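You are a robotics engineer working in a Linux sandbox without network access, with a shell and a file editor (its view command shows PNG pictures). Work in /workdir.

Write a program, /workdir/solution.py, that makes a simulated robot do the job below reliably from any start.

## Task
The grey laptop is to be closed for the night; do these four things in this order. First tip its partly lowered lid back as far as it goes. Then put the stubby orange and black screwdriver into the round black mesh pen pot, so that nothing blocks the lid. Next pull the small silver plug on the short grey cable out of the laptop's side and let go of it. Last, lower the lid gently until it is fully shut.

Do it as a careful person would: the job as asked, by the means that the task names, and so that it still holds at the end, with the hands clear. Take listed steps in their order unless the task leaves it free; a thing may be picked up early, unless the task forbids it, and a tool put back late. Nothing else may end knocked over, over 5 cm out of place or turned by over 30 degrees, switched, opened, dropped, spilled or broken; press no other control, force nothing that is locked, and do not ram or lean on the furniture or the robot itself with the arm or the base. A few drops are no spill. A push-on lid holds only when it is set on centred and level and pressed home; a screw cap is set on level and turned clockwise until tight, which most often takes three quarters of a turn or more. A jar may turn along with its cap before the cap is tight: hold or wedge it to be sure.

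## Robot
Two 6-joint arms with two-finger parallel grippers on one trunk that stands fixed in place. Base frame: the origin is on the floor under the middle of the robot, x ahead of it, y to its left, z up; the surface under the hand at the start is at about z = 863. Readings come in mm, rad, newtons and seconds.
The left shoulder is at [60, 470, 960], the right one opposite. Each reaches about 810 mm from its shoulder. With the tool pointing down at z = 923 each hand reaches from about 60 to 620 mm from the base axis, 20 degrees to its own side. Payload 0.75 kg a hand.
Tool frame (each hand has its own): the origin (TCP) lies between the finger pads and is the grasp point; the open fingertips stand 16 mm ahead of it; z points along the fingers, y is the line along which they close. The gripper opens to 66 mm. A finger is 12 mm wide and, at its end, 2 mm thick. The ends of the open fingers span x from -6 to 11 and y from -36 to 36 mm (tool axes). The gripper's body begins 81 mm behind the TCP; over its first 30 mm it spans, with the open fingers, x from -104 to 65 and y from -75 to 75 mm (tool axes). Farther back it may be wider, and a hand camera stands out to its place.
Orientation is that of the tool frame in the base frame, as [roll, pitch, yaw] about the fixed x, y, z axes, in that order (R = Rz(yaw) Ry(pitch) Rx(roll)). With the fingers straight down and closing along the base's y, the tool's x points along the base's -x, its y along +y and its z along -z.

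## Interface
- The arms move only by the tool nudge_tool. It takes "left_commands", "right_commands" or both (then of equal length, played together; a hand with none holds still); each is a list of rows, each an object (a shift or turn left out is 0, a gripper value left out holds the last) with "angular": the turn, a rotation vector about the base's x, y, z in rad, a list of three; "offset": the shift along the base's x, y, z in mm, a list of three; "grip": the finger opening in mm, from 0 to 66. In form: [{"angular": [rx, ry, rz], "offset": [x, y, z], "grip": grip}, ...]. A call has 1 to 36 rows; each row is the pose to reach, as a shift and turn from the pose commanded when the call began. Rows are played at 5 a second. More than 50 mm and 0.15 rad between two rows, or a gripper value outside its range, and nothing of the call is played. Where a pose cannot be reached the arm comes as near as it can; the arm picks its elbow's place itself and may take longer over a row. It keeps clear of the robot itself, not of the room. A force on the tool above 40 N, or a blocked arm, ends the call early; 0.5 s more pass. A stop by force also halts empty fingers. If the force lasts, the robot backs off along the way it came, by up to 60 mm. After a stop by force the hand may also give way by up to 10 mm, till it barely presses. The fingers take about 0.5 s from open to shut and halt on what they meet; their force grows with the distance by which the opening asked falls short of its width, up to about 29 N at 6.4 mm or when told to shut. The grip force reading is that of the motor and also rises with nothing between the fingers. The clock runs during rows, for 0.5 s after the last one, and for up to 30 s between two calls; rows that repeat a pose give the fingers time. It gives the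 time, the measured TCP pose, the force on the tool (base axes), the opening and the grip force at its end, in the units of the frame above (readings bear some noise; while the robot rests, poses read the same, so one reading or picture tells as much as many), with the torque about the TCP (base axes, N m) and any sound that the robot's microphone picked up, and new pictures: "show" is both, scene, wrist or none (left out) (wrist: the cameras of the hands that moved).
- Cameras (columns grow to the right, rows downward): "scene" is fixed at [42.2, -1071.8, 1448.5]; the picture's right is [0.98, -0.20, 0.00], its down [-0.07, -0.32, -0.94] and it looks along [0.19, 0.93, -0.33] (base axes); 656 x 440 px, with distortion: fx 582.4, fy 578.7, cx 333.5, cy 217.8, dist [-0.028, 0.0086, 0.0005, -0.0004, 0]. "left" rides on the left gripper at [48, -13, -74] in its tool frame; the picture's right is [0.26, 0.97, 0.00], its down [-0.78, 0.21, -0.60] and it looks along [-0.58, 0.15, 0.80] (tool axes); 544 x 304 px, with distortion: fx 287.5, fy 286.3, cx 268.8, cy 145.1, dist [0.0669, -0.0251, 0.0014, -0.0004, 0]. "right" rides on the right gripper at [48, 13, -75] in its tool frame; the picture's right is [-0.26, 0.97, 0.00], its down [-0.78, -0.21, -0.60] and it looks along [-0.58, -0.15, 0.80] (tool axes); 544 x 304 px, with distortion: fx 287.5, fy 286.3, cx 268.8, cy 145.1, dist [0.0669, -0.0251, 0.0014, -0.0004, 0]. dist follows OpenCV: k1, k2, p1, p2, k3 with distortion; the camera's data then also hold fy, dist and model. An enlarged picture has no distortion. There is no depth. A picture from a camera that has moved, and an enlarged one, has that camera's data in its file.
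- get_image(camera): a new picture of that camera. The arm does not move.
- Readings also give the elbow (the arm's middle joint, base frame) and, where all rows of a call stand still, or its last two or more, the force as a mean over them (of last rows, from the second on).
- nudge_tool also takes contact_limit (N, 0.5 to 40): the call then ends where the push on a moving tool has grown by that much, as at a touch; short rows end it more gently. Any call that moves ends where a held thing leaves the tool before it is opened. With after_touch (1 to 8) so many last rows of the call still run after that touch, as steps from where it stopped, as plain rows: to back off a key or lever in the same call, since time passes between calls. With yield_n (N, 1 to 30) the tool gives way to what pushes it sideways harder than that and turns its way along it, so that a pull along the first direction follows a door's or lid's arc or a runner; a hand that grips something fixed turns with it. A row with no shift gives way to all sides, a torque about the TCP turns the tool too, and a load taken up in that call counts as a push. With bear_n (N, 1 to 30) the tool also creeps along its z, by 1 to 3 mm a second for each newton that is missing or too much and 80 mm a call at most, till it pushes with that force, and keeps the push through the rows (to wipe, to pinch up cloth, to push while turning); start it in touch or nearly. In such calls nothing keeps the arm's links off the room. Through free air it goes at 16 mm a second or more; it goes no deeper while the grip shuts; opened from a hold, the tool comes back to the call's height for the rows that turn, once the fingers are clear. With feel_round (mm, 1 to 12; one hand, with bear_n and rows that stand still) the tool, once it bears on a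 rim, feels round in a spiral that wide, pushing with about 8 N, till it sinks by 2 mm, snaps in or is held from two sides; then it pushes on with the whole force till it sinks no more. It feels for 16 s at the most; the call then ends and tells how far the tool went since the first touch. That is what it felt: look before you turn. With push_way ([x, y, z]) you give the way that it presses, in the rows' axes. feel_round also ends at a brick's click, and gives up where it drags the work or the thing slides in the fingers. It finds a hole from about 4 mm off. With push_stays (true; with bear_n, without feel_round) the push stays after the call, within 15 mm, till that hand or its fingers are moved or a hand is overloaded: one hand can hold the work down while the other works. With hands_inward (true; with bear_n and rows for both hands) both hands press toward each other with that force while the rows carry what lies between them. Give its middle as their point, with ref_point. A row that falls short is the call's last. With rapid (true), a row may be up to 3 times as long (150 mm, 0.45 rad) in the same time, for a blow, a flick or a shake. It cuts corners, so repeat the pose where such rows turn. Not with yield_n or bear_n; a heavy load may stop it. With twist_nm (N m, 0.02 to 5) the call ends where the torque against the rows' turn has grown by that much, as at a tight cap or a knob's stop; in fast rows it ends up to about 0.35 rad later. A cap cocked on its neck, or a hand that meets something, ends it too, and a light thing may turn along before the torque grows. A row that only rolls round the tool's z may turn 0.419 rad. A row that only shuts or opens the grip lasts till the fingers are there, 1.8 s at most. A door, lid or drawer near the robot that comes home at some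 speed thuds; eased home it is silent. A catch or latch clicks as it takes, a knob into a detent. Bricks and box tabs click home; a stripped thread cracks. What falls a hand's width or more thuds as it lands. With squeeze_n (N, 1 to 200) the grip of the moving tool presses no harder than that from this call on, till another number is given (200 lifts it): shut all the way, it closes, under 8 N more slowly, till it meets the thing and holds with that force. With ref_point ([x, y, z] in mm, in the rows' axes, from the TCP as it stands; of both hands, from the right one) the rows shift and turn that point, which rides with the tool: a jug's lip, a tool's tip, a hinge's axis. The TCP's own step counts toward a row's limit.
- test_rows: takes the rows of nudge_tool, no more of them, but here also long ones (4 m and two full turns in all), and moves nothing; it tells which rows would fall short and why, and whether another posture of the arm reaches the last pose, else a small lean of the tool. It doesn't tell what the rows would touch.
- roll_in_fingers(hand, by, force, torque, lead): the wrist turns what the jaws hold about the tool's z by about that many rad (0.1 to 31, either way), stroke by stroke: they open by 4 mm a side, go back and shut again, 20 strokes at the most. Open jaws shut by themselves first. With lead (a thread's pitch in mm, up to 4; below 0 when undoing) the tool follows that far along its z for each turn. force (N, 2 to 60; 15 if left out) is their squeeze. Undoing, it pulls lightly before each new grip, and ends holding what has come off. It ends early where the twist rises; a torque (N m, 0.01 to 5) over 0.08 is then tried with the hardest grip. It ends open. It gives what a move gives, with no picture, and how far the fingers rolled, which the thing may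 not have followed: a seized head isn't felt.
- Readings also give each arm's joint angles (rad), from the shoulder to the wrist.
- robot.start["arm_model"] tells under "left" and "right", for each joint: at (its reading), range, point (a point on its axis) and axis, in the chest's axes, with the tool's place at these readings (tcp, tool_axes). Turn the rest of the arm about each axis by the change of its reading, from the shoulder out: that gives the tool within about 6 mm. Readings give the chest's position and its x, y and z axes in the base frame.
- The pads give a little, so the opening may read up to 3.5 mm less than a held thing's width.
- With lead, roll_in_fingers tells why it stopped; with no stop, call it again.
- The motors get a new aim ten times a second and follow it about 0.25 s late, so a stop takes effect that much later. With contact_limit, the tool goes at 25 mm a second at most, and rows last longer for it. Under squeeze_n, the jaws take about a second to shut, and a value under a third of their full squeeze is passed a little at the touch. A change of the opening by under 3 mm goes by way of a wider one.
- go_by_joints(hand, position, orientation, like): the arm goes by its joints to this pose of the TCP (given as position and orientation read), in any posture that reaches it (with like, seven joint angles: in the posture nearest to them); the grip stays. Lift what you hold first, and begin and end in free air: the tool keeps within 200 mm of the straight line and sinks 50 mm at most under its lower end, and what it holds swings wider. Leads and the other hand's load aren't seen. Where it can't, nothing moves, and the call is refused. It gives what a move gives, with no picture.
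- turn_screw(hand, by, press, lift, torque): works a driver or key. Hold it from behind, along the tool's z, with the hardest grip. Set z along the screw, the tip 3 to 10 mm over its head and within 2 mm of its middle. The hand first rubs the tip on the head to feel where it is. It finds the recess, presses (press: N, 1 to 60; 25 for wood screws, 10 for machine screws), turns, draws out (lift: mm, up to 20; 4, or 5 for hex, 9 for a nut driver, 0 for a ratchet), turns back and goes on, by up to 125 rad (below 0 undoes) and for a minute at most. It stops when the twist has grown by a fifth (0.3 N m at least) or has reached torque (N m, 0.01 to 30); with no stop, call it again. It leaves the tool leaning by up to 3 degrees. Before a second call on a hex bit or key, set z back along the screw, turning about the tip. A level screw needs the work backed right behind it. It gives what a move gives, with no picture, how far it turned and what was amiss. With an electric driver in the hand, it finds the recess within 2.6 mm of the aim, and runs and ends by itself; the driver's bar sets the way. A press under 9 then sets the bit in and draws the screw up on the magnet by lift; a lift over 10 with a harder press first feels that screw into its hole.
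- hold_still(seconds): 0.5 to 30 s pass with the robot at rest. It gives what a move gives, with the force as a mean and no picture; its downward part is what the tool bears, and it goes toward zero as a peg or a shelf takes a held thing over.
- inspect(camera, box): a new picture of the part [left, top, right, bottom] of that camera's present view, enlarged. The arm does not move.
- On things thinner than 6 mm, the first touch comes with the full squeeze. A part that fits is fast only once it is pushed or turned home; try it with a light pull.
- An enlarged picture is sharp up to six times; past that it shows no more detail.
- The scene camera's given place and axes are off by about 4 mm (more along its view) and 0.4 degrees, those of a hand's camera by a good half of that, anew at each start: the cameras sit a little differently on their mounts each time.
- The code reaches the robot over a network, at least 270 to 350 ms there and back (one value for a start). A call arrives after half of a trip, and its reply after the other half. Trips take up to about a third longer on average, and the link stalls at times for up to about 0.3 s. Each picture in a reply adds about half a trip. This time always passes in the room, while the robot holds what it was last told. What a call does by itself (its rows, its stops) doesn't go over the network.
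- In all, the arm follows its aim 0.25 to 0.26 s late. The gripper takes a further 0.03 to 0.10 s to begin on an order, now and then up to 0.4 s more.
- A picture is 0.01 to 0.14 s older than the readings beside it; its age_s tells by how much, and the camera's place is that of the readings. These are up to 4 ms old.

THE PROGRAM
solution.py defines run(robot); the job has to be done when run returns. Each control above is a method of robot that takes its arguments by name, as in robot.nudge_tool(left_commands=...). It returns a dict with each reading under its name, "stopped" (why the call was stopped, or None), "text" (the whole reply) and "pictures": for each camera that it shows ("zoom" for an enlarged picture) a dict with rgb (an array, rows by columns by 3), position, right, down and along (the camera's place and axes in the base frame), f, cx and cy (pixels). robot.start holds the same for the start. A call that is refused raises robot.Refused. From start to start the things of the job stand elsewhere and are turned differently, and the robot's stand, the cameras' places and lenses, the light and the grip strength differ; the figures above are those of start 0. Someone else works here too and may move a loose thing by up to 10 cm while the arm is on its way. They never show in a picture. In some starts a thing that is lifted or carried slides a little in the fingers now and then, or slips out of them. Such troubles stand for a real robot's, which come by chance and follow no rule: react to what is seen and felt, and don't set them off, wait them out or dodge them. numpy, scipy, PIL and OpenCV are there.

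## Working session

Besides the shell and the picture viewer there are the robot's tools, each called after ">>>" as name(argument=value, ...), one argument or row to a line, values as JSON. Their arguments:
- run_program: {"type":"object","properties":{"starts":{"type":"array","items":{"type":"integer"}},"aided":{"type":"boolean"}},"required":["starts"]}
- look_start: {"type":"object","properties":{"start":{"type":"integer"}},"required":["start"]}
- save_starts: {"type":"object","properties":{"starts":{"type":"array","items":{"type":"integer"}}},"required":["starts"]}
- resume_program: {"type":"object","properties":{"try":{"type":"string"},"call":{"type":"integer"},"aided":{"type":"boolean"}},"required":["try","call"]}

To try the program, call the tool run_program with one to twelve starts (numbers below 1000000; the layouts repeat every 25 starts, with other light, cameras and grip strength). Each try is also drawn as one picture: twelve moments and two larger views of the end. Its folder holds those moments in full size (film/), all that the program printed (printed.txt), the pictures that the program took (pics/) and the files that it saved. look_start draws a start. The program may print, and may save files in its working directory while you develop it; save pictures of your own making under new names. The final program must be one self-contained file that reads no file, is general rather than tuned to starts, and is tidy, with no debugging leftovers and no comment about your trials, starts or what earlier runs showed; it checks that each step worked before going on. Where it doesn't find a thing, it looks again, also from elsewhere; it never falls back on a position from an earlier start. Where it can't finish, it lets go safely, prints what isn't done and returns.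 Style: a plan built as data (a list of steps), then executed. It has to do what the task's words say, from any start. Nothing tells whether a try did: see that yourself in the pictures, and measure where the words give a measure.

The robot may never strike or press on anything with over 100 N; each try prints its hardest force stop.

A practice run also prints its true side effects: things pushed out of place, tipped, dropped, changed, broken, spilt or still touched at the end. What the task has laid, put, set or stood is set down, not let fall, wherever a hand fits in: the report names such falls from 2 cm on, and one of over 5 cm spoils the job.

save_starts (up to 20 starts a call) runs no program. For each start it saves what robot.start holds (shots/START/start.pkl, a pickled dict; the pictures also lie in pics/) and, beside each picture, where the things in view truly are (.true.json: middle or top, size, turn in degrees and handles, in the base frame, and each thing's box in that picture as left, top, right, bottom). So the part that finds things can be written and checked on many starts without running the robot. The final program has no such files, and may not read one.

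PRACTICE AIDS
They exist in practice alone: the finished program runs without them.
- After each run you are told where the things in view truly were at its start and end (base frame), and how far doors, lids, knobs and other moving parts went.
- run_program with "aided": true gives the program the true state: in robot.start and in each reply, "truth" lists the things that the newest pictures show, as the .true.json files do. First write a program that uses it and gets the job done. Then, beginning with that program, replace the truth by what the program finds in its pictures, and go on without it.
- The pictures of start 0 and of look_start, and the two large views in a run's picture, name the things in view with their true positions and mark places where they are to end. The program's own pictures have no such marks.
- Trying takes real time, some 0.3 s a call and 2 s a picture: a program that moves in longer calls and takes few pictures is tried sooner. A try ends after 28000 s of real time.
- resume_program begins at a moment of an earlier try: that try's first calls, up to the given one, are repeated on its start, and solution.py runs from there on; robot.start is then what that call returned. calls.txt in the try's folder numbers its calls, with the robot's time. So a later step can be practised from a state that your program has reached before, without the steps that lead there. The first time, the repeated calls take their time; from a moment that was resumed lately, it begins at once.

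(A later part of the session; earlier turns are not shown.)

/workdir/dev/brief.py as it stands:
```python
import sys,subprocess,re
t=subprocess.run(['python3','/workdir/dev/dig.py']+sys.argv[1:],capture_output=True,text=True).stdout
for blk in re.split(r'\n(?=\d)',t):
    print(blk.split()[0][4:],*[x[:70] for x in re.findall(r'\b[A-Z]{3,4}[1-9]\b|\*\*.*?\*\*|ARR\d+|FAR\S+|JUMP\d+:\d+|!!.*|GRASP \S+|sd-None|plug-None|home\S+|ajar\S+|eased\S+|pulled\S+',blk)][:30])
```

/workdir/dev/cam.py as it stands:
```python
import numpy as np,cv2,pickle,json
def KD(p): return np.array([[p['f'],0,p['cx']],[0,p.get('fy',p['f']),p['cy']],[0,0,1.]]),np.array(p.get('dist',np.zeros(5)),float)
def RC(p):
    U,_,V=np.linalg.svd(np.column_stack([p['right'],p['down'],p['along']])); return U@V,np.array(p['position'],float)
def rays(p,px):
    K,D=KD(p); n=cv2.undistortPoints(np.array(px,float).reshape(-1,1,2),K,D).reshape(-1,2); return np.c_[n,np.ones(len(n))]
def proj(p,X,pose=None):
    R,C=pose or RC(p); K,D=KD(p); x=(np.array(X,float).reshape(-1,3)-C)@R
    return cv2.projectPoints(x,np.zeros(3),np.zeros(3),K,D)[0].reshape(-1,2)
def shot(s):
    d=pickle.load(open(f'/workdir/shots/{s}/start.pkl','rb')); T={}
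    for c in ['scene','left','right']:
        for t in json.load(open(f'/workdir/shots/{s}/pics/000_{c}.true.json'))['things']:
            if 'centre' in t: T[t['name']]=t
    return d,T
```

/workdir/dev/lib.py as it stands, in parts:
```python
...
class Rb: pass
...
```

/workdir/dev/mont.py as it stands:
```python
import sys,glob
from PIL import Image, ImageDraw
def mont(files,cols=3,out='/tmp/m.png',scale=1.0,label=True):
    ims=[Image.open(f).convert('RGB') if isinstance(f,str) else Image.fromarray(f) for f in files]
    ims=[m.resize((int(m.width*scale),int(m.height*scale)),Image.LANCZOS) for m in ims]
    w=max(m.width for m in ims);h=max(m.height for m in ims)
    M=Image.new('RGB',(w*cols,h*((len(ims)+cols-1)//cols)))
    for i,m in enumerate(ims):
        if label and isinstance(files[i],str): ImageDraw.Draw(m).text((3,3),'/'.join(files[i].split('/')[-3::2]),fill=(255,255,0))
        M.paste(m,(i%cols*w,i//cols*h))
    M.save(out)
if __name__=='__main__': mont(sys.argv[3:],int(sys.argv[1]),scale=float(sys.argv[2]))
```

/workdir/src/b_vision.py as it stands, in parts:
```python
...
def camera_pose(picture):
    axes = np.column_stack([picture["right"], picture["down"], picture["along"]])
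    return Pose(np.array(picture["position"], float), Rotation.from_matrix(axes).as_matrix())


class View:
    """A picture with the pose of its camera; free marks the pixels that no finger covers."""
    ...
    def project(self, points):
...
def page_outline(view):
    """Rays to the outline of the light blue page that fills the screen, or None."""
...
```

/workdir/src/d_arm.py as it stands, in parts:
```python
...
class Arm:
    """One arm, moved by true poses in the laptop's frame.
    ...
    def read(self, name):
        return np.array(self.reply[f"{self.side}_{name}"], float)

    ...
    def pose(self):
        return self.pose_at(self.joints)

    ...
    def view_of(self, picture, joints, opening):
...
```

>>> run_program(
  starts=[300,301,302,303,304,305,306,307,308,309,310,311],
)

```text
start 300: the program ran to its end; ended at 332 s after 148 calls; force stops 0; side effects: none; picture: runs/022_start300/film.png
truly, at the start (base frame, mm): laptop lid middle [425.0, 53.0, 975.0], turned to 70.0 degrees (shut 0.0, open 130.0); stubby screwdriver middle [310.0, 4.0, 892.0], turned -136.0 degrees; pen pot top [275.0, -173.0, 867.0], turned -90.0 degrees; silver adapter plug middle [480.0, -103.0, 870.0], turned 23.0 degrees; ring mint middle [443.0, -454.0, 990.0], turned -90.0 degrees; cardboard shuttle plate middle [465.0, -485.0, 990.0], turned to -0.0 degrees (shut -60.0, open 110.0); yellow sensor jumper wire middle [383.0, -370.0, 954.0]; cardboard mint feeder middle [478.0, -506.0, 985.0], turned -90.0 degrees; orange sensor jumper wire middle [392.0, -373.0, 947.0]; violet sensor jumper wire middle [401.0, -365.0, 944.0]; grey sensor jumper wire middle [409.0, -368.0, 943.0]; orange link wire middle [306.0, -342.0, 924.0];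 teal link wire middle [341.0, -381.0, 909.0]; purple link wire middle [293.0, -336.0, 922.0]; tall yellow link wire middle [322.0, -329.0, 924.0]; long blue link wire middle [351.0, -335.0, 924.0]
truly, at the end (base frame, mm): laptop lid middle [360.0, 26.0, 880.0], turned to -0.0 degrees (shut 0.0, open 130.0); stubby screwdriver middle [268.0, -173.0, 903.0], turned 107.0 degrees; pen pot top [275.0, -173.0, 867.0], turned -90.0 degrees; silver adapter plug middle [493.0, -129.0, 867.0], turned 22.0 degrees; yellow sensor jumper wire middle [383.0, -370.0, 954.0]; ring mint middle [443.0, -454.0, 990.0], turned -90.0 degrees; orange link wire middle [306.0, -342.0, 924.0]; orange sensor jumper wire middle [392.0, -373.0, 947.0]; purple link wire middle [293.0, -336.0, 922.0]; tall yellow link wire middle [322.0, -329.0, 924.0]; violet sensor jumper wire middle [401.0, -365.0, 944.0]; rear white controller jumper wire middle [322.0, -292.0, 933.0]; long blue link wire middle [351.0, -335.0, 924.0]; grey sensor jumper wire middle [409.0, -368.0, 943.0]; teal link wire middle [341.0, -381.0, 909.0]; red supply jumper wire middle [326.0, -300.0, 926.0]
truly, parts that move: laptop lid turns from 0 (shut) to 130 (open) degrees: 70 at the start, -0 to 130 on the way, -0 at the end; cardboard shuttle plate turns from -60 (shut) to 110 (open) degrees: -0 at the start, -0 to -0 on the way, -0 at the end; space key slides from 0 (shut) to 1 (open) mm: -0 at the start, -0 to -0 on the way, -0 at the end; menu key slides from 0 (shut) to 1 (open) mm: -0 at the start, -0 to -0 on the way, -0 at the end; v key slides from 0 (shut) to 1 (open) mm: -0 at the start, -0 to -0 on the way, -0 at the end; n key slides from 0 (shut) to 1 (open) mm: -0 at the start, -0 to -0 on the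 way, -0 at the end; c key slides from 0 (shut) to 1 (open) mm: -0 at the start, -0 to -0 on the way, -0 at the end; right alt key slides from 0 (shut) to 1 (open) mm: -0 at the start, -0 to -0 on the way, -0 at the end

start 301: the program ran to its end; ended at 229 s after 105 calls; force stops 0; side effects: none; picture: runs/022_start301/film.png
truly, at the start (base frame, mm): laptop lid middle [425.0, 53.0, 975.0], turned to 70.0 degrees (shut 0.0, open 130.0); stubby screwdriver middle [344.0, -21.0, 892.0], turned 128.0 degrees; pen pot top [275.0, -173.0, 867.0], turned -90.0 degrees; silver adapter plug middle [480.0, -103.0, 870.0], turned 23.0 degrees; ring mint middle [443.0, -454.0, 990.0], turned -90.0 degrees; cardboard shuttle plate middle [465.0, -485.0, 990.0], turned to -0.0 degrees (shut -60.0, open 110.0); yellow sensor jumper wire middle [383.0, -370.0, 954.0]; cardboard mint feeder middle [478.0, -506.0, 985.0], turned -90.0 degrees; orange sensor jumper wire middle [392.0, -373.0, 947.0]; violet sensor jumper wire middle [401.0, -365.0, 944.0]; grey sensor jumper wire middle [409.0, -368.0, 943.0]; orange link wire middle [306.0, -342.0, 924.0]; teal link wire middle [341.0, -381.0, 909.0]; purple link wire middle [293.0, -336.0, 922.0]; tall yellow link wire middle [322.0, -329.0, 924.0]; long blue link wire middle [351.0, -335.0, 924.0]
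truly, at the end (base frame, mm): laptop lid middle [361.0, 25.0, 880.0], turned to -0.0 degrees (shut 0.0, open 130.0); stubby screwdriver middle [274.0, -168.0, 906.0], turned 99.0 degrees; pen pot top [275.0, -174.0, 867.0], turned -91.0 degrees; silver adapter plug middle [492.0, -126.0, 867.0], turned 22.0 degrees; yellow sensor jumper wire middle [383.0, -370.0, 954.0]; orange link wire middle [306.0, -342.0, 924.0]; purple link wire middle [293.0, -336.0, 922.0]; orange sensor jumper wire middle [392.0, -373.0, 947.0]; ring mint middle [443.0, -454.0, 990.0], turned -90.0 degrees; tall yellow link wire middle [322.0, -329.0, 924.0]; rear white controller jumper wire middle [322.0, -292.0, 933.0]; violet sensor jumper wire middle [401.0, -365.0, 944.0]; long blue link wire middle [351.0, -335.0, 924.0]; red supply jumper wire middle [326.0, -300.0, 926.0]; front blue controller jumper wire middle [332.0, -301.0, 927.0]; grey sensor jumper wire middle [409.0, -368.0, 943.0]
truly, parts that move: laptop lid turns from 0 (shut) to 130 (open) degrees: 70 at the start, -0 to 130 on the way, -0 at the end; cardboard shuttle plate turns from -60 (shut) to 110 (open) degrees: -0 at the start, -0 to -0 on the way, -0 at the end; space key slides from 0 (shut) to 1 (open) mm: -0 at the start, -0 to -0 on the way, -0 at the end; b key slides from 0 (shut) to 1 (open) mm: -0 at the start, -0 to -0 on the way, -0 at the end; v key slides from 0 (shut) to 1 (open) mm: -0 at the start, -0 to -0 on the way, -0 at the end; n key slides from 0 (shut) to 1 (open) mm: -0 at the start, -0 to -0 on the way, -0 at the end; menu key slides from 0 (shut) to 1 (open) mm: -0 at the start, -0 to -0 on the way, -0 at the end; c key slides from 0 (shut) to 1 (open) mm: -0 at the start, -0 to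 -0 on the way, -0 at the end

start 302: the program ran to its end; ended at 228 s after 109 calls; force stops 0; side effects: none; picture: runs/022_start302/film.png
truly, at the start (base frame, mm): laptop lid middle [425.0, 103.0, 975.0], turned to 70.0 degrees (shut 0.0, open 130.0); stubby screwdriver middle [318.0, 59.0, 892.0], turned 49.0 degrees; pen pot top [275.0, -123.0, 867.0], turned -90.0 degrees; silver adapter plug middle [480.0, -53.0, 870.0], turned 23.0 degrees; ring mint middle [443.0, -404.0, 990.0], turned -90.0 degrees; cardboard shuttle plate middle [465.0, -435.0, 990.0], turned to -0.0 degrees (shut -60.0, open 110.0); cardboard mint feeder middle [478.0, -456.0, 985.0], turned -90.0 degrees; yellow sensor jumper wire middle [383.0, -320.0, 954.0]; orange sensor jumper wire middle [392.0, -323.0, 947.0]; brown servo wire middle [369.0, -506.0, 896.0]; red servo wire middle [369.0, -509.0, 896.0]; yellow servo wire middle [370.0, -512.0, 895.0]; violet sensor jumper wire middle [401.0, -315.0, 944.0]; grey sensor jumper wire middle [409.0, -318.0, 943.0]; teal link wire middle [341.0, -331.0, 909.0]; teal servo jumper wire middle [337.0, -401.0, 882.0]
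truly, at the end (base frame, mm): laptop lid middle [361.0, 75.0, 880.0], turned to -0.0 degrees (shut 0.0, open 130.0); stubby screwdriver middle [281.0, -124.0, 906.0], turned 15.0 degrees; pen pot top [275.0, -123.0, 867.0], turned -91.0 degrees; silver adapter plug middle [493.0, -77.0, 867.0], turned 21.0 degrees; ring mint middle [443.0, -404.0, 990.0], turned -90.0 degrees; yellow sensor jumper wire middle [383.0, -320.0, 954.0]; orange sensor jumper wire middle [392.0, -323.0, 947.0]; cardboard shuttle plate middle [465.0, -435.0, 990.0], turned to -0.0 degrees (shut -60.0, open 110.0); orange link wire middle [306.0, -292.0, 924.0]; purple link wire middle [293.0, -286.0, 922.0]; cardboard mint feeder middle [478.0, -456.0, 985.0], turned -90.0 degrees; violet sensor jumper wire middle [401.0, -315.0, 944.0]; tall yellow link wire middle [322.0, -279.0, 924.0]; teal link wire middle [341.0, -331.0, 909.0]; grey sensor jumper wire middle [409.0, -318.0, 943.0]; long blue link wire middle [351.0, -285.0, 924.0]
truly, parts that move: laptop lid turns from 0 (shut) to 130 (open) degrees: 70 at the start, -0 to 130 on the way, -0 at the end; cardboard shuttle plate turns from -60 (shut) to 110 (open) degrees: -0 at the start, -0 to -0 on the way, -0 at the end; space key slides from 0 (shut) to 1 (open) mm: -0 at the start, -0 to -0 on the way, -0 at the end; n key slides from 0 (shut) to 1 (open) mm: -0 at the start, -0 to -0 on the way, -0 at the end; b key slides from 0 (shut) to 1 (open) mm: -0 at the start, -0 to -0 on the way, -0 at the end; right alt key slides from 0 (shut) to 1 (open) mm: -0 at the start, -0 to -0 on the way, -0 at the end; m key slides from 0 (shut) to 1 (open) mm: -0 at the start, -0 to -0 on the way, -0 at the end; v key slides from 0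 (shut) to 1 (open) mm: -0 at the start, -0 to -0 on the way, -0 at the end

start 303: the program ran to its end; ended at 228 s after 107 calls; force stops 0; side effects: none; picture: runs/022_start303/film.png
truly, at the start (base frame, mm): laptop lid middle [425.0, 103.0, 975.0], turned to 70.0 degrees (shut 0.0, open 130.0); stubby screwdriver middle [292.0, 125.0, 892.0], turned 111.0 degrees; pen pot top [275.0, -123.0, 867.0], turned -90.0 degrees; silver adapter plug middle [480.0, -53.0, 870.0], turned 23.0 degrees; ring mint middle [443.0, -404.0, 990.0], turned -90.0 degrees; cardboard shuttle plate middle [465.0, -435.0, 990.0], turned to -0.0 degrees (shut -60.0, open 110.0); cardboard mint feeder middle [478.0, -456.0, 985.0], turned -90.0 degrees; yellow sensor jumper wire middle [383.0, -320.0, 954.0]; orange sensor jumper wire middle [392.0, -323.0, 947.0]; brown servo wire middle [369.0, -506.0, 896.0]; red servo wire middle [369.0, -509.0, 896.0]; yellow servo wire middle [370.0, -512.0, 895.0]; violet sensor jumper wire middle [401.0, -315.0, 944.0]; grey sensor jumper wire middle [409.0, -318.0, 943.0]; teal link wire middle [341.0, -331.0, 909.0]; teal servo jumper wire middle [337.0, -401.0, 882.0]
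truly, at the end (base frame, mm): laptop lid middle [360.0, 75.0, 880.0], turned to -0.0 degrees (shut 0.0, open 130.0); stubby screwdriver middle [274.0, -117.0, 906.0], turned 87.0 degrees; pen pot top [275.0, -123.0, 867.0], turned -90.0 degrees; silver adapter plug middle [494.0, -77.0, 867.0], turned 21.0 degrees; ring mint middle [443.0, -404.0, 990.0], turned -90.0 degrees; yellow sensor jumper wire middle [383.0, -320.0, 954.0]; cardboard shuttle plate middle [465.0, -435.0, 990.0], turned to -0.0 degrees (shut -60.0, open 110.0); orange sensor jumper wire middle [392.0, -323.0, 947.0]; cardboard mint feeder middle [478.0, -456.0, 985.0], turned -90.0 degrees; orange link wire middle [306.0, -292.0, 924.0]; violet sensor jumper wire middle [401.0, -315.0, 944.0]; purple link wire middle [293.0, -286.0, 922.0]; grey sensor jumper wire middle [409.0, -318.0, 943.0]; teal link wire middle [341.0, -331.0, 909.0]; tall yellow link wire middle [322.0, -279.0, 924.0]; long blue link wire middle [351.0, -285.0, 924.0]
truly, parts that move: laptop lid turns from 0 (shut) to 130 (open) degrees: 70 at the start, -0 to 130 on the way, -0 at the end; cardboard shuttle plate turns from -60 (shut) to 110 (open) degrees: -0 at the start, -0 to -0 on the way, -0 at the end; space key slides from 0 (shut) to 1 (open) mm: -0 at the start, -0 to -0 on the way, -0 at the end; menu key slides from 0 (shut) to 1 (open) mm: -0 at the start, -0 to -0 on the way, -0 at the end; v key slides from 0 (shut) to 1 (open) mm: -0 at the start, -0 to -0 on the way, -0 at the end; b key slides from 0 (shut) to 1 (open) mm: -0 at the start, -0 to -0 on the way, -0 at the end; c key slides from 0 (shut) to 1 (open) mm: -0 at the start, -0 to -0 on the way, -0 at the end; n key slides from 0 (shut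) to 1 (open) mm: -0 at the start, -0 to -0 on the way, -0 at the end

start 304: the program ran to its end; ended at 272 s after 136 calls; force stops 0; side effects: none; picture: runs/022_start304/film.png
truly, at the start (base frame, mm): laptop lid middle [425.0, 53.0, 975.0], turned to 70.0 degrees (shut 0.0, open 130.0); stubby screwdriver middle [275.0, 63.0, 892.0], turned 81.0 degrees; silver adapter plug middle [480.0, -103.0, 870.0], turned 23.0 degrees; pen pot middle [275.0, -173.0, 912.0], turned -90.0 degrees; brown header bridge wire middle [270.0, -237.0, 899.0]; rear white controller jumper wire middle [322.0, -292.0, 933.0]; grey ground jumper wire middle [337.0, -286.0, 931.0]; clear parts box middle [370.0, 345.0, 885.0], turned -70.0 degrees; blue relay middle [346.0, 352.0, 869.0], turned -90.0 degrees; blue relay middle [383.0, 366.0, 869.0], turned -16.0 degrees; front white controller jumper wire middle [321.0, -296.0, 925.0]; violet controller jumper wire middle [353.0, -274.0, 916.0]; green controller jumper wire middle [344.0, -283.0, 919.0]; front blue controller jumper wire middle [332.0, -301.0, 927.0]; red supply jumper wire middle [326.0, -300.0, 926.0]; orange signal jumper wire middle [338.0, -294.0, 922.0]
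truly, at the end (base frame, mm): laptop lid middle [360.0, 24.0, 880.0], turned to -0.0 degrees (shut 0.0, open 130.0); stubby screwdriver middle [277.0, -167.0, 906.0], turned 56.0 degrees; pen pot top [275.0, -173.0, 867.0], turned -90.0 degrees; silver adapter plug middle [494.0, -126.0, 867.0], turned 20.0 degrees; yellow sensor jumper wire middle [383.0, -370.0, 954.0]; ring mint middle [443.0, -455.0, 990.0], turned -90.0 degrees; orange sensor jumper wire middle [392.0, -373.0, 947.0]; orange link wire middle [305.0, -342.0, 924.0]; purple link wire middle [293.0, -336.0, 922.0]; violet sensor jumper wire middle [401.0, -365.0, 944.0]; tall yellow link wire middle [322.0, -329.0, 924.0]; grey sensor jumper wire middle [409.0, -368.0, 943.0]; long blue link wire middle [351.0, -335.0, 924.0]; rear white controller jumper wire middle [322.0, -292.0, 933.0]; cardboard shuttle plate middle [465.0, -485.0, 990.0], turned to -0.0 degrees (shut -60.0, open 110.0); teal link wire middle [341.0, -381.0, 909.0]
truly, parts that move: laptop lid turns from 0 (shut) to 130 (open) degrees: 70 at the start, -0 to 130 on the way, -0 at the end; cardboard shuttle plate turns from -60 (shut) to 110 (open) degrees: -0 at the start, -0 to -0 on the way, -0 at the end; space key slides from 0 (shut) to 1 (open) mm: -0 at the start, -0 to -0 on the way, -0 at the end; menu key slides from 0 (shut) to 1 (open) mm: -0 at the start, -0 to -0 on the way, -0 at the end; v key slides from 0 (shut) to 1 (open) mm: -0 at the start, -0 to -0 on the way, -0 at the end; b key slides from 0 (shut) to 1 (open) mm: -0 at the start, -0 to -0 on the way, -0 at the end; c key slides from 0 (shut) to 1 (open) mm: -0 at the start, -0 to -0 on the way, -0 at the end; n key slides from 0 (shut) to 1 (open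) mm: -0 at the start, -0 to -0 on the way, -0 at the end

start 305: the program ran to its end; ended at 354 s after 166 calls; force stops 0; side effects: none; picture: runs/022_start305/film.png
truly, at the start (base frame, mm): laptop lid middle [425.0, 53.0, 975.0], turned to 69.9 degrees (shut 0.0, open 130.0); stubby screwdriver middle [324.0, 64.0, 892.0], turned 131.0 degrees; pen pot top [275.0, -173.0, 867.0], turned -90.0 degrees; silver adapter plug middle [480.0, -103.0, 870.0], turned 23.0 degrees; pen pot middle [275.0, -173.0, 912.0], turned -90.0 degrees; brown header bridge wire middle [270.0, -237.0, 899.0]; rear white controller jumper wire middle [322.0, -292.0, 933.0]; grey ground jumper wire middle [337.0, -286.0, 931.0]; front white controller jumper wire middle [321.0, -296.0, 925.0]; red supply jumper wire middle [326.0, -300.0, 926.0]; front blue controller jumper wire middle [332.0, -301.0, 927.0]; orange hook clip jumper wire middle [272.0, -266.0, 899.0]; green controller jumper wire middle [345.0, -283.0, 919.0]; violet controller jumper wire middle [353.0, -274.0, 916.0]; orange signal jumper wire middle [338.0, -294.0, 922.0]; brown controller jumper wire middle [350.0, -285.0, 917.0]
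truly, at the end (base frame, mm): laptop lid middle [360.0, 25.0, 880.0], turned to -0.0 degrees (shut 0.0, open 130.0); stubby screwdriver middle [281.0, -170.0, 906.0], turned 44.0 degrees; pen pot top [275.0, -173.0, 867.0], turned -90.0 degrees; silver adapter plug middle [493.0, -127.0, 867.0], turned 21.0 degrees; yellow sensor jumper wire middle [383.0, -370.0, 954.0]; orange link wire middle [306.0, -342.0, 924.0]; orange sensor jumper wire middle [392.0, -373.0, 947.0]; purple link wire middle [293.0, -336.0, 922.0]; ring mint middle [443.0, -454.0, 990.0], turned -90.0 degrees; tall yellow link wire middle [322.0, -329.0, 924.0]; violet sensor jumper wire middle [401.0, -365.0, 944.0]; rear white controller jumper wire middle [322.0, -292.0, 933.0]; long blue link wire middle [351.0, -335.0, 924.0]; grey sensor jumper wire middle [409.0, -368.0, 943.0]; red supply jumper wire middle [326.0, -300.0, 926.0]; front blue controller jumper wire middle [332.0, -301.0, 927.0]
truly, parts that move: laptop lid turns from 0 (shut) to 130 (open) degrees: 69.9 at the start, -0 to 130 on the way, -0 at the end; space key slides from 0 (shut) to 1 (open) mm: 0.9 at the start, -0 to 1 on the way, -0 at the end; b key slides from 0 (shut) to 1 (open) mm: -0 at the start, -0 to -0 on the way, -0 at the end; n key slides from 0 (shut) to 1 (open) mm: -0 at the start, -0 to -0 on the way, -0 at the end; right alt key slides from 0 (shut) to 1 (open) mm: -0 at the start, -0 to -0 on the way, -0 at the end; menu key slides from 0 (shut) to 1 (open) mm: -0 at the start, -0 to -0 on the way, -0 at the end; m key slides from 0 (shut) to 1 (open) mm: -0 at the start, -0 to -0 on the way, -0 at the end; c key slides from 0 (shut) to 1 (open) mm: -0 at the start, -0 to -0 on the way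, -0 at the end

start 306: the program ran to its end; ended at 121 s after 53 calls; force stops 0; side effects: none; picture: runs/022_start306/film.png
truly, at the start (base frame, mm): laptop lid middle [425.0, 53.0, 975.0], turned to 70.0 degrees (shut 0.0, open 130.0); stubby screwdriver middle [270.0, 56.0, 892.0], turned 96.0 degrees; pen pot top [275.0, -173.0, 867.0], turned -90.0 degrees; silver adapter plug middle [480.0, -103.0, 870.0], turned 23.0 degrees; pen pot middle [275.0, -173.0, 912.0], turned -90.0 degrees; rear white controller jumper wire middle [322.0, -292.0, 933.0]; grey ground jumper wire middle [337.0, -286.0, 931.0]; brown header bridge wire middle [270.0, -237.0, 899.0]; front white controller jumper wire middle [321.0, -296.0, 925.0]; red supply jumper wire middle [326.0, -300.0, 926.0]; front blue controller jumper wire middle [332.0, -301.0, 927.0]; fn key middle [300.0, 139.0, 876.0], slid to -0.0 (shut 0.0, open 1.0); left ctrl key middle [307.0, 122.0, 876.0], slid to -0.0 (shut 0.0, open 1.0); green controller jumper wire middle [345.0, -283.0, 919.0]; left alt key middle [315.0, 104.0, 876.0], slid to -0.0 (shut 0.0, open 1.0); orange hook clip jumper wire middle [272.0, -266.0, 899.0]
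truly, at the end (base frame, mm): laptop lid middle [519.0, 93.0, 955.0], turned to 130.0 degrees (shut 0.0, open 130.0); stubby screwdriver middle [270.0, 56.0, 892.0], turned 96.0 degrees; pen pot top [275.0, -173.0, 867.0], turned -90.0 degrees; silver adapter plug middle [480.0, -103.0, 870.0], turned 23.0 degrees; yellow sensor jumper wire middle [383.0, -370.0, 954.0]; orange link wire middle [306.0, -342.0, 924.0]; orange sensor jumper wire middle [392.0, -373.0, 947.0]; ring mint middle [443.0, -454.0, 990.0], turned -90.0 degrees; purple link wire middle [293.0, -336.0, 922.0]; tall yellow link wire middle [322.0, -329.0, 924.0]; violet sensor jumper wire middle [401.0, -365.0, 944.0]; rear white controller jumper wire middle [322.0, -292.0, 933.0]; long blue link wire middle [351.0, -335.0, 924.0]; grey sensor jumper wire middle [409.0, -368.0, 943.0]; red supply jumper wire middle [326.0, -300.0, 926.0]; front blue controller jumper wire middle [332.0, -301.0, 927.0]
truly, parts that move: laptop lid turns from 0 (shut) to 130 (open) degrees: 70 at the start, 70 to 130 on the way, 130 at the end; fn key slides from 0 (shut) to 1 (open) mm: -0 at the start, -0 to -0 on the way, -0 at the end; left ctrl key slides from 0 (shut) to 1 (open) mm: -0 at the start, -0 to -0 on the way, -0 at the end; left alt key slides from 0 (shut) to 1 (open) mm: -0 at the start, -0 to -0 on the way, -0 at the end; space key slides from 0 (shut) to 1 (open) mm: -0 at the start, -0 to -0 on the way, -0 at the end; b key slides from 0 (shut) to 1 (open) mm: -0 at the start, -0 to -0 on the way, -0 at the end; v key slides from 0 (shut) to 1 (open) mm: -0 at the start, -0 to -0 on the way, -0 at the end; n key slides from 0 (shut) to 1 (open) mm: -0 at the start, -0 to -0 on the way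, -0 at the end
Stopped: the right camera does not find the screen and keyboard. Not done: put the screwdriver into the pen pot, pull the plug, shut the lid.

start 307: the program ran to its end; ended at 290 s after 133 calls; force stops 0; side effects: none; picture: runs/022_start307/film.png
truly, at the start (base frame, mm): laptop lid middle [425.0, 53.0, 975.0], turned to 70.0 degrees (shut 0.0, open 130.0); stubby screwdriver middle [302.0, 38.0, 892.0], turned 157.0 degrees; silver adapter plug middle [480.0, -103.0, 870.0], turned 23.0 degrees; ring mint middle [443.0, -454.0, 990.0], turned -90.0 degrees; cardboard shuttle plate middle [465.0, -485.0, 990.0], turned to -0.0 degrees (shut -60.0, open 110.0); cardboard mint feeder middle [478.0, -506.0, 985.0], turned -90.0 degrees; yellow sensor jumper wire middle [383.0, -370.0, 954.0]; orange sensor jumper wire middle [392.0, -373.0, 947.0]; violet sensor jumper wire middle [401.0, -365.0, 944.0]; grey sensor jumper wire middle [409.0, -368.0, 943.0]; teal link wire middle [341.0, -381.0, 909.0]; orange link wire middle [306.0, -342.0, 924.0]; tall yellow link wire middle [322.0, -329.0, 924.0]; long blue link wire middle [351.0, -335.0, 924.0]; teal servo jumper wire middle [337.0, -451.0, 882.0]; blue servo jumper wire middle [331.0, -456.0, 878.0]
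truly, at the end (base frame, mm): laptop lid middle [360.0, 26.0, 880.0], turned to -0.0 degrees (shut 0.0, open 130.0); stubby screwdriver middle [277.0, -167.0, 906.0], turned 60.0 degrees; silver adapter plug middle [492.0, -126.0, 867.0], turned 22.0 degrees; yellow sensor jumper wire middle [383.0, -370.0, 954.0]; ring mint middle [443.0, -454.0, 990.0], turned -90.0 degrees; orange sensor jumper wire middle [392.0, -373.0, 947.0]; orange link wire middle [306.0, -342.0, 924.0]; purple link wire middle [293.0, -336.0, 922.0]; tall yellow link wire middle [322.0, -329.0, 924.0]; violet sensor jumper wire middle [401.0, -365.0, 944.0]; grey sensor jumper wire middle [409.0, -368.0, 943.0]; long blue link wire middle [351.0, -335.0, 924.0]; rear white controller jumper wire middle [322.0, -292.0, 933.0]; teal link wire middle [341.0, -381.0, 909.0]; front blue controller jumper wire middle [332.0, -301.0, 927.0]; red supply jumper wire middle [326.0, -300.0, 926.0]
truly, parts that move: laptop lid turns from 0 (shut) to 130 (open) degrees: 70 at the start, -0 to 130 on the way, -0 at the end; cardboard shuttle plate turns from -60 (shut) to 110 (open) degrees: -0 at the start, -0 to -0 on the way, -0 at the end; space key slides from 0 (shut) to 1 (open) mm: -0 at the start, -0 to -0 on the way, -0 at the end; b key slides from 0 (shut) to 1 (open) mm: -0 at the start, -0 to -0 on the way, -0 at the end; n key slides from 0 (shut) to 1 (open) mm: -0 at the start, -0 to -0 on the way, -0 at the end; v key slides from 0 (shut) to 1 (open) mm: -0 at the start, -0 to -0 on the way, -0 at the end; right alt key slides from 0 (shut) to 1 (open) mm: -0 at the start, -0 to -0 on the way, -0 at the end; menu key slides from 0 (shut) to 1 (open) mm: -0 at the start, -0 to -0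 on the way, -0 at the end

start 308: the program ran to its end; ended at 238 s after 110 calls; force stops 0; side effects: none; picture: runs/022_start308/film.png
truly, at the start (base frame, mm): laptop lid middle [425.0, 3.0, 975.0], turned to 70.0 degrees (shut 0.0, open 130.0); stubby screwdriver middle [383.0, -37.0, 893.0], turned 29.0 degrees; pen pot top [275.0, -223.0, 867.0], turned -90.0 degrees; silver adapter plug middle [480.0, -153.0, 870.0], turned 23.0 degrees; pen pot middle [275.0, -223.0, 912.0], turned -90.0 degrees; brown header bridge wire middle [270.0, -287.0, 899.0]; right alt key middle [370.0, -75.0, 876.0], slid to -0.0 (shut 0.0, open 1.0); right ctrl key middle [379.0, -94.0, 876.0], slid to -0.0 (shut 0.0, open 1.0); left arrow key middle [386.0, -112.0, 876.0], slid to -0.0 (shut 0.0, open 1.0); space key middle [347.0, -20.0, 876.0], slid to 0.0 (shut 0.0, open 1.0); up arrow key middle [393.0, -129.0, 876.0], slid to -0.0 (shut 0.0, open 1.0); comma key middle [385.0, -66.0, 876.0], slid to -0.0 (shut 0.0, open 1.0); period key middle [393.0, -83.0, 876.0], slid to -0.0 (shut 0.0, open 1.0); rear white controller jumper wire middle [322.0, -342.0, 933.0]; grey ground jumper wire middle [337.0, -336.0, 931.0]; slash key middle [400.0, -101.0, 876.0], slid to -0.0 (shut 0.0, open 1.0)
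truly, at the end (base frame, mm): laptop lid middle [360.0, -25.0, 880.0], turned to -0.0 degrees (shut 0.0, open 130.0); stubby screwdriver middle [278.0, -218.0, 906.0], turned 50.0 degrees; pen pot top [275.0, -223.0, 867.0], turned -90.0 degrees; silver adapter plug middle [493.0, -175.0, 867.0], turned 21.0 degrees; yellow sensor jumper wire middle [383.0, -420.0, 954.0]; orange link wire middle [305.0, -392.0, 924.0]; purple link wire middle [293.0, -386.0, 922.0]; rear white controller jumper wire middle [322.0, -342.0, 933.0]; tall yellow link wire middle [322.0, -379.0, 924.0]; orange sensor jumper wire middle [392.0, -423.0, 947.0]; front blue controller jumper wire middle [332.0, -351.0, 927.0]; red supply jumper wire middle [326.0, -350.0, 926.0]; front white controller jumper wire middle [321.0, -346.0, 925.0]; grey ground jumper wire middle [337.0, -336.0, 931.0]; long blue link wire middle [351.0, -385.0, 924.0]; teal controller jumper wire middle [323.0, -356.0, 920.0]
truly, parts that move: laptop lid turns from 0 (shut) to 130 (open) degrees: 70 at the start, -0 to 130 on the way, -0 at the end; right alt key slides from 0 (shut) to 1 (open) mm: -0 at the start, -0 to -0 on the way, -0 at the end; right ctrl key slides from 0 (shut) to 1 (open) mm: -0 at the start, -0 to -0 on the way, -0 at the end; left arrow key slides from 0 (shut) to 1 (open) mm: -0 at the start, -0 to -0 on the way, -0 at the end; space key slides from 0 (shut) to 1 (open) mm: 0 at the start, 0 to 0.2 on the way, -0 at the end; up arrow key slides from 0 (shut) to 1 (open) mm: -0 at the start, -0 to -0 on the way, -0 at the end; comma key slides from 0 (shut) to 1 (open) mm: -0 at the start, -0 to -0 on the way, -0 at the end; period key slides from 0 (shut) to 1 (open) mm: -0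 at the start, -0 to -0 on the way, -0 at the end

start 309: the program ran to its end; ended at 225 s after 109 calls; force stops 0; side effects: none; picture: runs/022_start309/film.png
truly, at the start (base frame, mm): laptop lid middle [425.0, 53.0, 975.0], turned to 70.0 degrees (shut 0.0, open 130.0); stubby screwdriver middle [303.0, 75.0, 892.0], turned 140.0 degrees; pen pot top [275.0, -173.0, 867.0], turned -90.0 degrees; silver adapter plug middle [480.0, -103.0, 870.0], turned 23.0 degrees; ring mint middle [443.0, -454.0, 990.0], turned -90.0 degrees; cardboard shuttle plate middle [465.0, -485.0, 990.0], turned to -0.0 degrees (shut -60.0, open 110.0); yellow sensor jumper wire middle [383.0, -370.0, 954.0]; cardboard mint feeder middle [478.0, -506.0, 985.0], turned -90.0 degrees; orange sensor jumper wire middle [392.0, -373.0, 947.0]; violet sensor jumper wire middle [401.0, -365.0, 944.0]; grey sensor jumper wire middle [409.0, -368.0, 943.0]; orange link wire middle [306.0, -342.0, 924.0]; teal link wire middle [341.0, -381.0, 909.0]; purple link wire middle [293.0, -336.0, 922.0]; tall yellow link wire middle [322.0, -329.0, 924.0]; long blue link wire middle [351.0, -335.0, 924.0]
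truly, at the end (base frame, mm): laptop lid middle [360.0, 25.0, 880.0], turned to -0.0 degrees (shut 0.0, open 130.0); stubby screwdriver middle [271.0, -168.0, 906.0], turned 104.0 degrees; pen pot top [275.0, -173.0, 867.0], turned -90.0 degrees; silver adapter plug middle [492.0, -128.0, 867.0], turned 22.0 degrees; yellow sensor jumper wire middle [383.0, -370.0, 954.0]; orange link wire middle [306.0, -342.0, 924.0]; orange sensor jumper wire middle [392.0, -373.0, 947.0]; ring mint middle [443.0, -454.0, 990.0], turned -90.0 degrees; purple link wire middle [293.0, -336.0, 922.0]; tall yellow link wire middle [322.0, -329.0, 924.0]; violet sensor jumper wire middle [401.0, -365.0, 944.0]; rear white controller jumper wire middle [322.0, -292.0, 933.0]; long blue link wire middle [351.0, -335.0, 924.0]; grey sensor jumper wire middle [409.0, -368.0, 943.0]; red supply jumper wire middle [326.0, -300.0, 926.0]; front blue controller jumper wire middle [332.0, -301.0, 927.0]
truly, parts that move: laptop lid turns from 0 (shut) to 130 (open) degrees: 70 at the start, -0 to 130 on the way, -0 at the end; cardboard shuttle plate turns from -60 (shut) to 110 (open) degrees: -0 at the start, -0 to -0 on the way, -0 at the end; space key slides from 0 (shut) to 1 (open) mm: -0 at the start, -0 to 0.1 on the way, -0 at the end; b key slides from 0 (shut) to 1 (open) mm: -0 at the start, -0 to -0 on the way, -0 at the end; n key slides from 0 (shut) to 1 (open) mm: -0 at the start, -0 to -0 on the way, -0 at the end; right alt key slides from 0 (shut) to 1 (open) mm: -0 at the start, -0 to -0 on the way, -0 at the end; m key slides from 0 (shut) to 1 (open) mm: -0 at the start, -0 to -0 on the way, -0 at the end; x key slides from 0 (shut) to 1 (open) mm: -0 at the start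, -0 to -0 on the way, -0 at the end

start 310: the program ran to its end; ended at 264 s after 128 calls; force stops 0; side effects: none; picture: runs/022_start310/film.png
truly, at the start (base frame, mm): laptop lid middle [425.0, 103.0, 975.0], turned to 70.0 degrees (shut 0.0, open 130.0); stubby screwdriver middle [308.0, 31.0, 892.0], turned 26.0 degrees; pen pot top [275.0, -123.0, 867.0], turned -90.0 degrees; silver adapter plug middle [480.0, -53.0, 870.0], turned 23.0 degrees; ring mint middle [443.0, -404.0, 990.0], turned -90.0 degrees; cardboard shuttle plate middle [465.0, -435.0, 990.0], turned to -0.0 degrees (shut -60.0, open 110.0); cardboard mint feeder middle [478.0, -456.0, 985.0], turned -90.0 degrees; yellow sensor jumper wire middle [383.0, -320.0, 954.0]; orange sensor jumper wire middle [392.0, -323.0, 947.0]; brown servo wire middle [369.0, -506.0, 896.0]; red servo wire middle [369.0, -509.0, 896.0]; yellow servo wire middle [370.0, -512.0, 895.0]; violet sensor jumper wire middle [401.0, -315.0, 944.0]; grey sensor jumper wire middle [409.0, -318.0, 943.0]; teal link wire middle [341.0, -331.0, 909.0]; teal servo jumper wire middle [337.0, -401.0, 882.0]
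truly, at the end (base frame, mm): laptop lid middle [360.0, 75.0, 880.0], turned to -0.0 degrees (shut 0.0, open 130.0); stubby screwdriver middle [274.0, -122.0, 912.0], turned 15.0 degrees; pen pot top [275.0, -123.0, 867.0], turned -90.0 degrees; silver adapter plug middle [489.0, -74.0, 867.0], turned 23.0 degrees; ring mint middle [443.0, -404.0, 990.0], turned -90.0 degrees; yellow sensor jumper wire middle [383.0, -320.0, 954.0]; cardboard shuttle plate middle [465.0, -435.0, 990.0], turned to -0.0 degrees (shut -60.0, open 110.0); orange sensor jumper wire middle [392.0, -323.0, 947.0]; cardboard mint feeder middle [478.0, -456.0, 985.0], turned -90.0 degrees; orange link wire middle [306.0, -292.0, 924.0]; violet sensor jumper wire middle [401.0, -315.0, 944.0]; purple link wire middle [293.0, -286.0, 922.0]; teal link wire middle [341.0, -331.0, 909.0]; grey sensor jumper wire middle [409.0, -318.0, 943.0]; tall yellow link wire middle [322.0, -279.0, 924.0]; long blue link wire middle [351.0, -285.0, 924.0]
truly, parts that move: laptop lid turns from 0 (shut) to 130 (open) degrees: 70 at the start, -0 to 130 on the way, -0 at the end; cardboard shuttle plate turns from -60 (shut) to 110 (open) degrees: -0 at the start, -0 to -0 on the way, -0 at the end; space key slides from 0 (shut) to 1 (open) mm: -0 at the start, -0 to -0 on the way, -0 at the end; menu key slides from 0 (shut) to 1 (open) mm: -0 at the start, -0 to -0 on the way, -0 at the end; v key slides from 0 (shut) to 1 (open) mm: -0 at the start, -0 to -0 on the way, -0 at the end; b key slides from 0 (shut) to 1 (open) mm: -0 at the start, -0 to -0 on the way, -0 at the end; c key slides from 0 (shut) to 1 (open) mm: -0 at the start, -0 to -0 on the way, -0 at the end; n key slides from 0 (shut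) to 1 (open) mm: -0 at the start, -0 to -0 on the way, -0 at the end

start 311: the program ran to its end; ended at 289 s after 135 calls; force stops 0; side effects: none; picture: runs/022_start311/film.png
truly, at the start (base frame, mm): laptop lid middle [475.0, 3.0, 975.0], turned to 70.0 degrees (shut 0.0, open 130.0); stubby screwdriver middle [380.0, -15.0, 892.0], turned -167.0 degrees; pen pot top [325.0, -223.0, 867.0], turned -90.0 degrees; silver adapter plug middle [530.0, -153.0, 870.0], turned 23.0 degrees; pen pot middle [325.0, -223.0, 912.0], turned -90.0 degrees; brown header bridge wire middle [320.0, -287.0, 899.0]; right alt key middle [420.0, -75.0, 876.0], slid to -0.0 (shut 0.0, open 1.0); orange hook clip jumper wire middle [322.0, -316.0, 899.0]; space key middle [397.0, -20.0, 876.0], slid to 0.1 (shut 0.0, open 1.0); rear white controller jumper wire middle [372.0, -342.0, 933.0]; right ctrl key middle [429.0, -94.0, 876.0], slid to -0.0 (shut 0.0, open 1.0); grey ground jumper wire middle [387.0, -336.0, 931.0]; left arrow key middle [436.0, -112.0, 876.0], slid to -0.0 (shut 0.0, open 1.0); red hook clip middle [301.0, -281.0, 874.0], turned -97.0 degrees; m key middle [428.0, -48.0, 876.0], slid to -0.0 (shut 0.0, open 1.0); comma key middle [435.0, -66.0, 876.0], slid to -0.0 (shut 0.0, open 1.0)
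truly, at the end (base frame, mm): laptop lid middle [410.0, -25.0, 880.0], turned to -0.0 degrees (shut 0.0, open 130.0); stubby screwdriver middle [325.0, -217.0, 906.0], turned 88.0 degrees; pen pot top [325.0, -223.0, 867.0], turned -90.0 degrees; silver adapter plug middle [542.0, -179.0, 867.0], turned 22.0 degrees; purple link wire middle [343.0, -386.0, 922.0]; orange link wire middle [355.0, -392.0, 924.0]; rear white controller jumper wire middle [372.0, -342.0, 933.0]; tall yellow link wire middle [372.0, -379.0, 924.0]; red supply jumper wire middle [376.0, -350.0, 926.0]; yellow sensor jumper wire middle [433.0, -420.0, 954.0]; front white controller jumper wire middle [371.0, -346.0, 925.0]; front blue controller jumper wire middle [382.0, -351.0, 927.0]; grey ground jumper wire middle [387.0, -336.0, 931.0]; teal controller jumper wire middle [373.0, -356.0, 920.0]; long blue link wire middle [401.0, -385.0, 924.0]; lilac link wire middle [378.0, -361.0, 916.0]
truly, parts that move: laptop lid turns from 0 (shut) to 130 (open) degrees: 70 at the start, -0 to 130 on the way, -0 at the end; right alt key slides from 0 (shut) to 1 (open) mm: -0 at the start, -0 to -0 on the way, -0 at the end; space key slides from 0 (shut) to 1 (open) mm: 0.1 at the start, -0 to 0.1 on the way, -0 at the end; right ctrl key slides from 0 (shut) to 1 (open) mm: -0 at the start, -0 to -0 on the way, -0 at the end; left arrow key slides from 0 (shut) to 1 (open) mm: -0 at the start, -0 to -0 on the way, -0 at the end; m key slides from 0 (shut) to 1 (open) mm: -0 at the start, -0 to -0 on the way, -0 at the end; comma key slides from 0 (shut) to 1 (open) mm: -0 at the start, -0 to -0 on the way, -0 at the end; menu key slides from 0 (shut) to 1 (open) mm: -0 at the start, -0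 to -0 on the way, -0 at the end
```

```bash
cd /workdir; python3 dev/brief.py $(ls runs | tail -1 | cut -c1-3)
```

```text
start300 FARlT[-13,6,7,72,0.707,0.08] FARrT[-9,-3,2,128,0.858,0.18] GRASP l0>y85,59° **#51 ['heard: click, click, click, click']** **#52 ['heard: click, click']** GRASP r-12>y15,119° **#72 ['heard: click, click']** GRASP r38 pulled[-0.5,-29.8,-1.1,9.6] ajar[1.4] eased[0.2] home[0.0]
start301 FARlT[3,8,0,70,0.764,0.08] FARrT[-7,6,7,127,0.69,0.12] GRASP r38 pulled[0.1,-27.4,-0.7,9.9] ajar[1.9] eased[-0.0] home[0.2]
start302 FARlT[-35,22,-9,70,0.775,0.08] FARrT[-15,-3,2,128,0.787,0.14] GRASP r33 pulled[1.6,-30.1,-1.1,9.9] ajar[1.0] eased[0.1] home[-0.0]
start303 FARlT[-2,-15,5,71,0.692,0.07] FARrT[-3,-10,1,128,0.763,0.14] GRASP r38 pulled[1.7,-30.0,-1.0,10.1] ajar[1.9] eased[0.1] home[-0.0]
start304 FARlT[-9,5,6,71,0.722,0.07] FARrT[2,-8,4,130,0.864,0.17] GRASP r0>y50,59° GRASP r38 pulled[2.2,-29.6,2.7,9.9] ajar[1.2] eased[-0.2] home[-0.2]
start305 FARlT[-18,24,11,74,0.689,0.08] FARrT[-8,16,2,129,0.678,0.09] GRASP r38 **#55 ['heard: click, click']** **#59 ['heard: click, click, click, click', 'stopped in row 8 (right h PUT1 GRASP l0>y85,59° GRASP r38 pulled[1.3,-28.4,-0.8,9.9] ajar[3.2] eased[-0.0] home[-0.3]
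start306 FARlT[-10,22,-3,71,0.809,0.08] FARrF[-1,15,-11,137,0.459,0.08] FARrF[-10,2,-1,129,0.523,0.1] FARrF[-9,3,-1,130,0.511,0.09] !!<run_path>.Trouble: the right camera does not find the screen and ke PUT1 FARrF[-4,3,-8,138,0.517,0.07] FARrF[-8,1,-4,132,0.495,0.09] FARrF[-13,2,-3,130,0.474,0.09] !!<run_path>.Trouble: the right camera does not find the screen and ke
start307 FARlT[7,31,-8,70,0.849,0.09] FARrT[10,10,3,128,0.787,0.16] GRASP l0>y85,59° GRASP r38 pulled[-0.2,-27.3,-0.4,9.8] ajar[2.1] eased[-0.2] home[-0.1]
start308 FARlT[-1,9,-1,70,0.762,0.08] JUMP12:6 JUMP15:6 JUMP17:6 FARrT[2,10,6,129,0.782,0.1] GRASP r38 pulled[2.3,-27.9,3.0,10.0] ajar[1.8] eased[-0.4] home[-0.3]
start309 FARlT[-5,10,3,71,0.735,0.08] FARrT[-13,13,2,128,0.836,0.16] GRASP r44 pulled[-0.2,-29.3,-1.1,10.0] ajar[0.9] eased[-0.3] home[-0.3]
start310 FARlT[3,-1,5,72,0.728,0.08] FARrT[5,-9,-2,129,0.818,0.16] GRASP r0>y-40,-40° GRASP r38 pulled[-1.4,-24.9,-1.9,10.1] ajar[1.6] eased[-0.0] home[0.1]
start311 FARlT[10,11,-3,70,0.789,0.08] FARrT[3,3,3,129,0.742,0.14] GRASP r-12>y50,99° GRASP r38 pulled[-1.2,-28.6,0.2,9.9] ajar[1.7] eased[-0.2] home[-0.1]
```

```bash
cd /workdir; cat dev/lib.py | cut -c1-220; ls runs/022_start306/pics | grep png | tr '\n' ' '; cat runs/022_start306/pics/$(ls runs/022_start306/pics | grep right.*json | sed -n 3p) | cut -c1-600
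```

```text
import sys,time,pickle,glob; sys.path.insert(0,'/workdir/dev')
from mont import mont
from cam import shot
exec(''.join(open(f).read() for f in sorted(glob.glob('/workdir/src/[a-y]_*.py'))))
np.set_printoptions(precision=2,suppress=True,linewidth=200,legacy="1.25")
NOTE=lambda *a: print(*[round(float(x), 3) if isinstance(x, (float, np.floating)) else x for x in a])
class Rb: pass
def views(run):
    rb=Rb();rb.start=shot(0)[0];out={}
    for d in pickle.load(open(f'/workdir/runs/{run}/log.pkl','rb')):
        A=Arm(rb,d['side']);A.error=d['error'];A.mount=Pose(*d['mount']);p=dict(d['picture']);A.load=d.get('load') and Load(*d['load']);A.spread=d.get('spread',A.spread);A.fixed_at=d['joints']
        p['rgb']=cv2.imread(f'/workdir/runs/{run}/pics/{d["n"]}.png')[...,::-1]
        v=A.view_of(p,d['joints'],d['opening']);v.d=d;v.arm=A;v.tool=A.pose_at(d['joints']);out[int(d['n'][:3])]=v
    return out
000_left.png 000_right.png 000_scene.png 001_scene.png 005_left.png 007_left.png 010_left.png 012_left.png 015_left.png 028_left.png 030_left.png 034_right.png 037_right.png 039_right.png 042_right.png 045_right.png 047_right.png 052_scene.png 054_right.png 057_right.png 059_right.png 062_right.png 065_right.png 067_right.png {"position": [98.0, -62.4, 1188.0], "right": [-0.3314, 0.9416, 0.0596], "down": [0.5973, 0.1605, 0.7857], "along": [0.7304, 0.296, -0.6156], "f": 287.5, "cx": 268.8, "cy": 145.1, "fy": 286.3, "dist": [0.0669, -0.0251, 0.0014, -0.0004, 0], "model": "radial", "age_s": 0.048}
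```

```bash
cd /workdir; cat > dev/t_page.py <<'E'
exec(open('/workdir/dev/lib.py').read())
import json
def pv(f):
    p=json.load(open(f[:-4]+'.json'));p['rgb']=cv2.imread(f)[...,::-1]
    if 'scene' in f: return View(p,camera_pose(p))
    rb=Rb();rb.start=shot(0)[0];A=Arm(rb,'left' if 'left' in f else 'right')
    return View(p,camera_pose(p),A.view_of(p,A.joints,66.).free)
if __name__=='__main__':
  ims=[]
  for f in sys.argv[1:]:
    v=pv(f);r=page_outline(v);im=v.rgb[...,::-1].copy()
    if r is not None:
        for q in v.project(v.pose.p+100*r): cv2.circle(im,tuple(int(round(x)) for x in q),1,(0,0,255),-1)
    ims.append(cv2.resize(im,(544,304)))
  cv2.imwrite('/tmp/m.png',np.vstack([np.hstack(ims[i:i+2]) for i in range(0,len(ims),2)]))
E
python3 dev/t_page.py runs/022_start306/pics/0{34,37,39,42,45,47}_right.png
```

```text
(no output)
```

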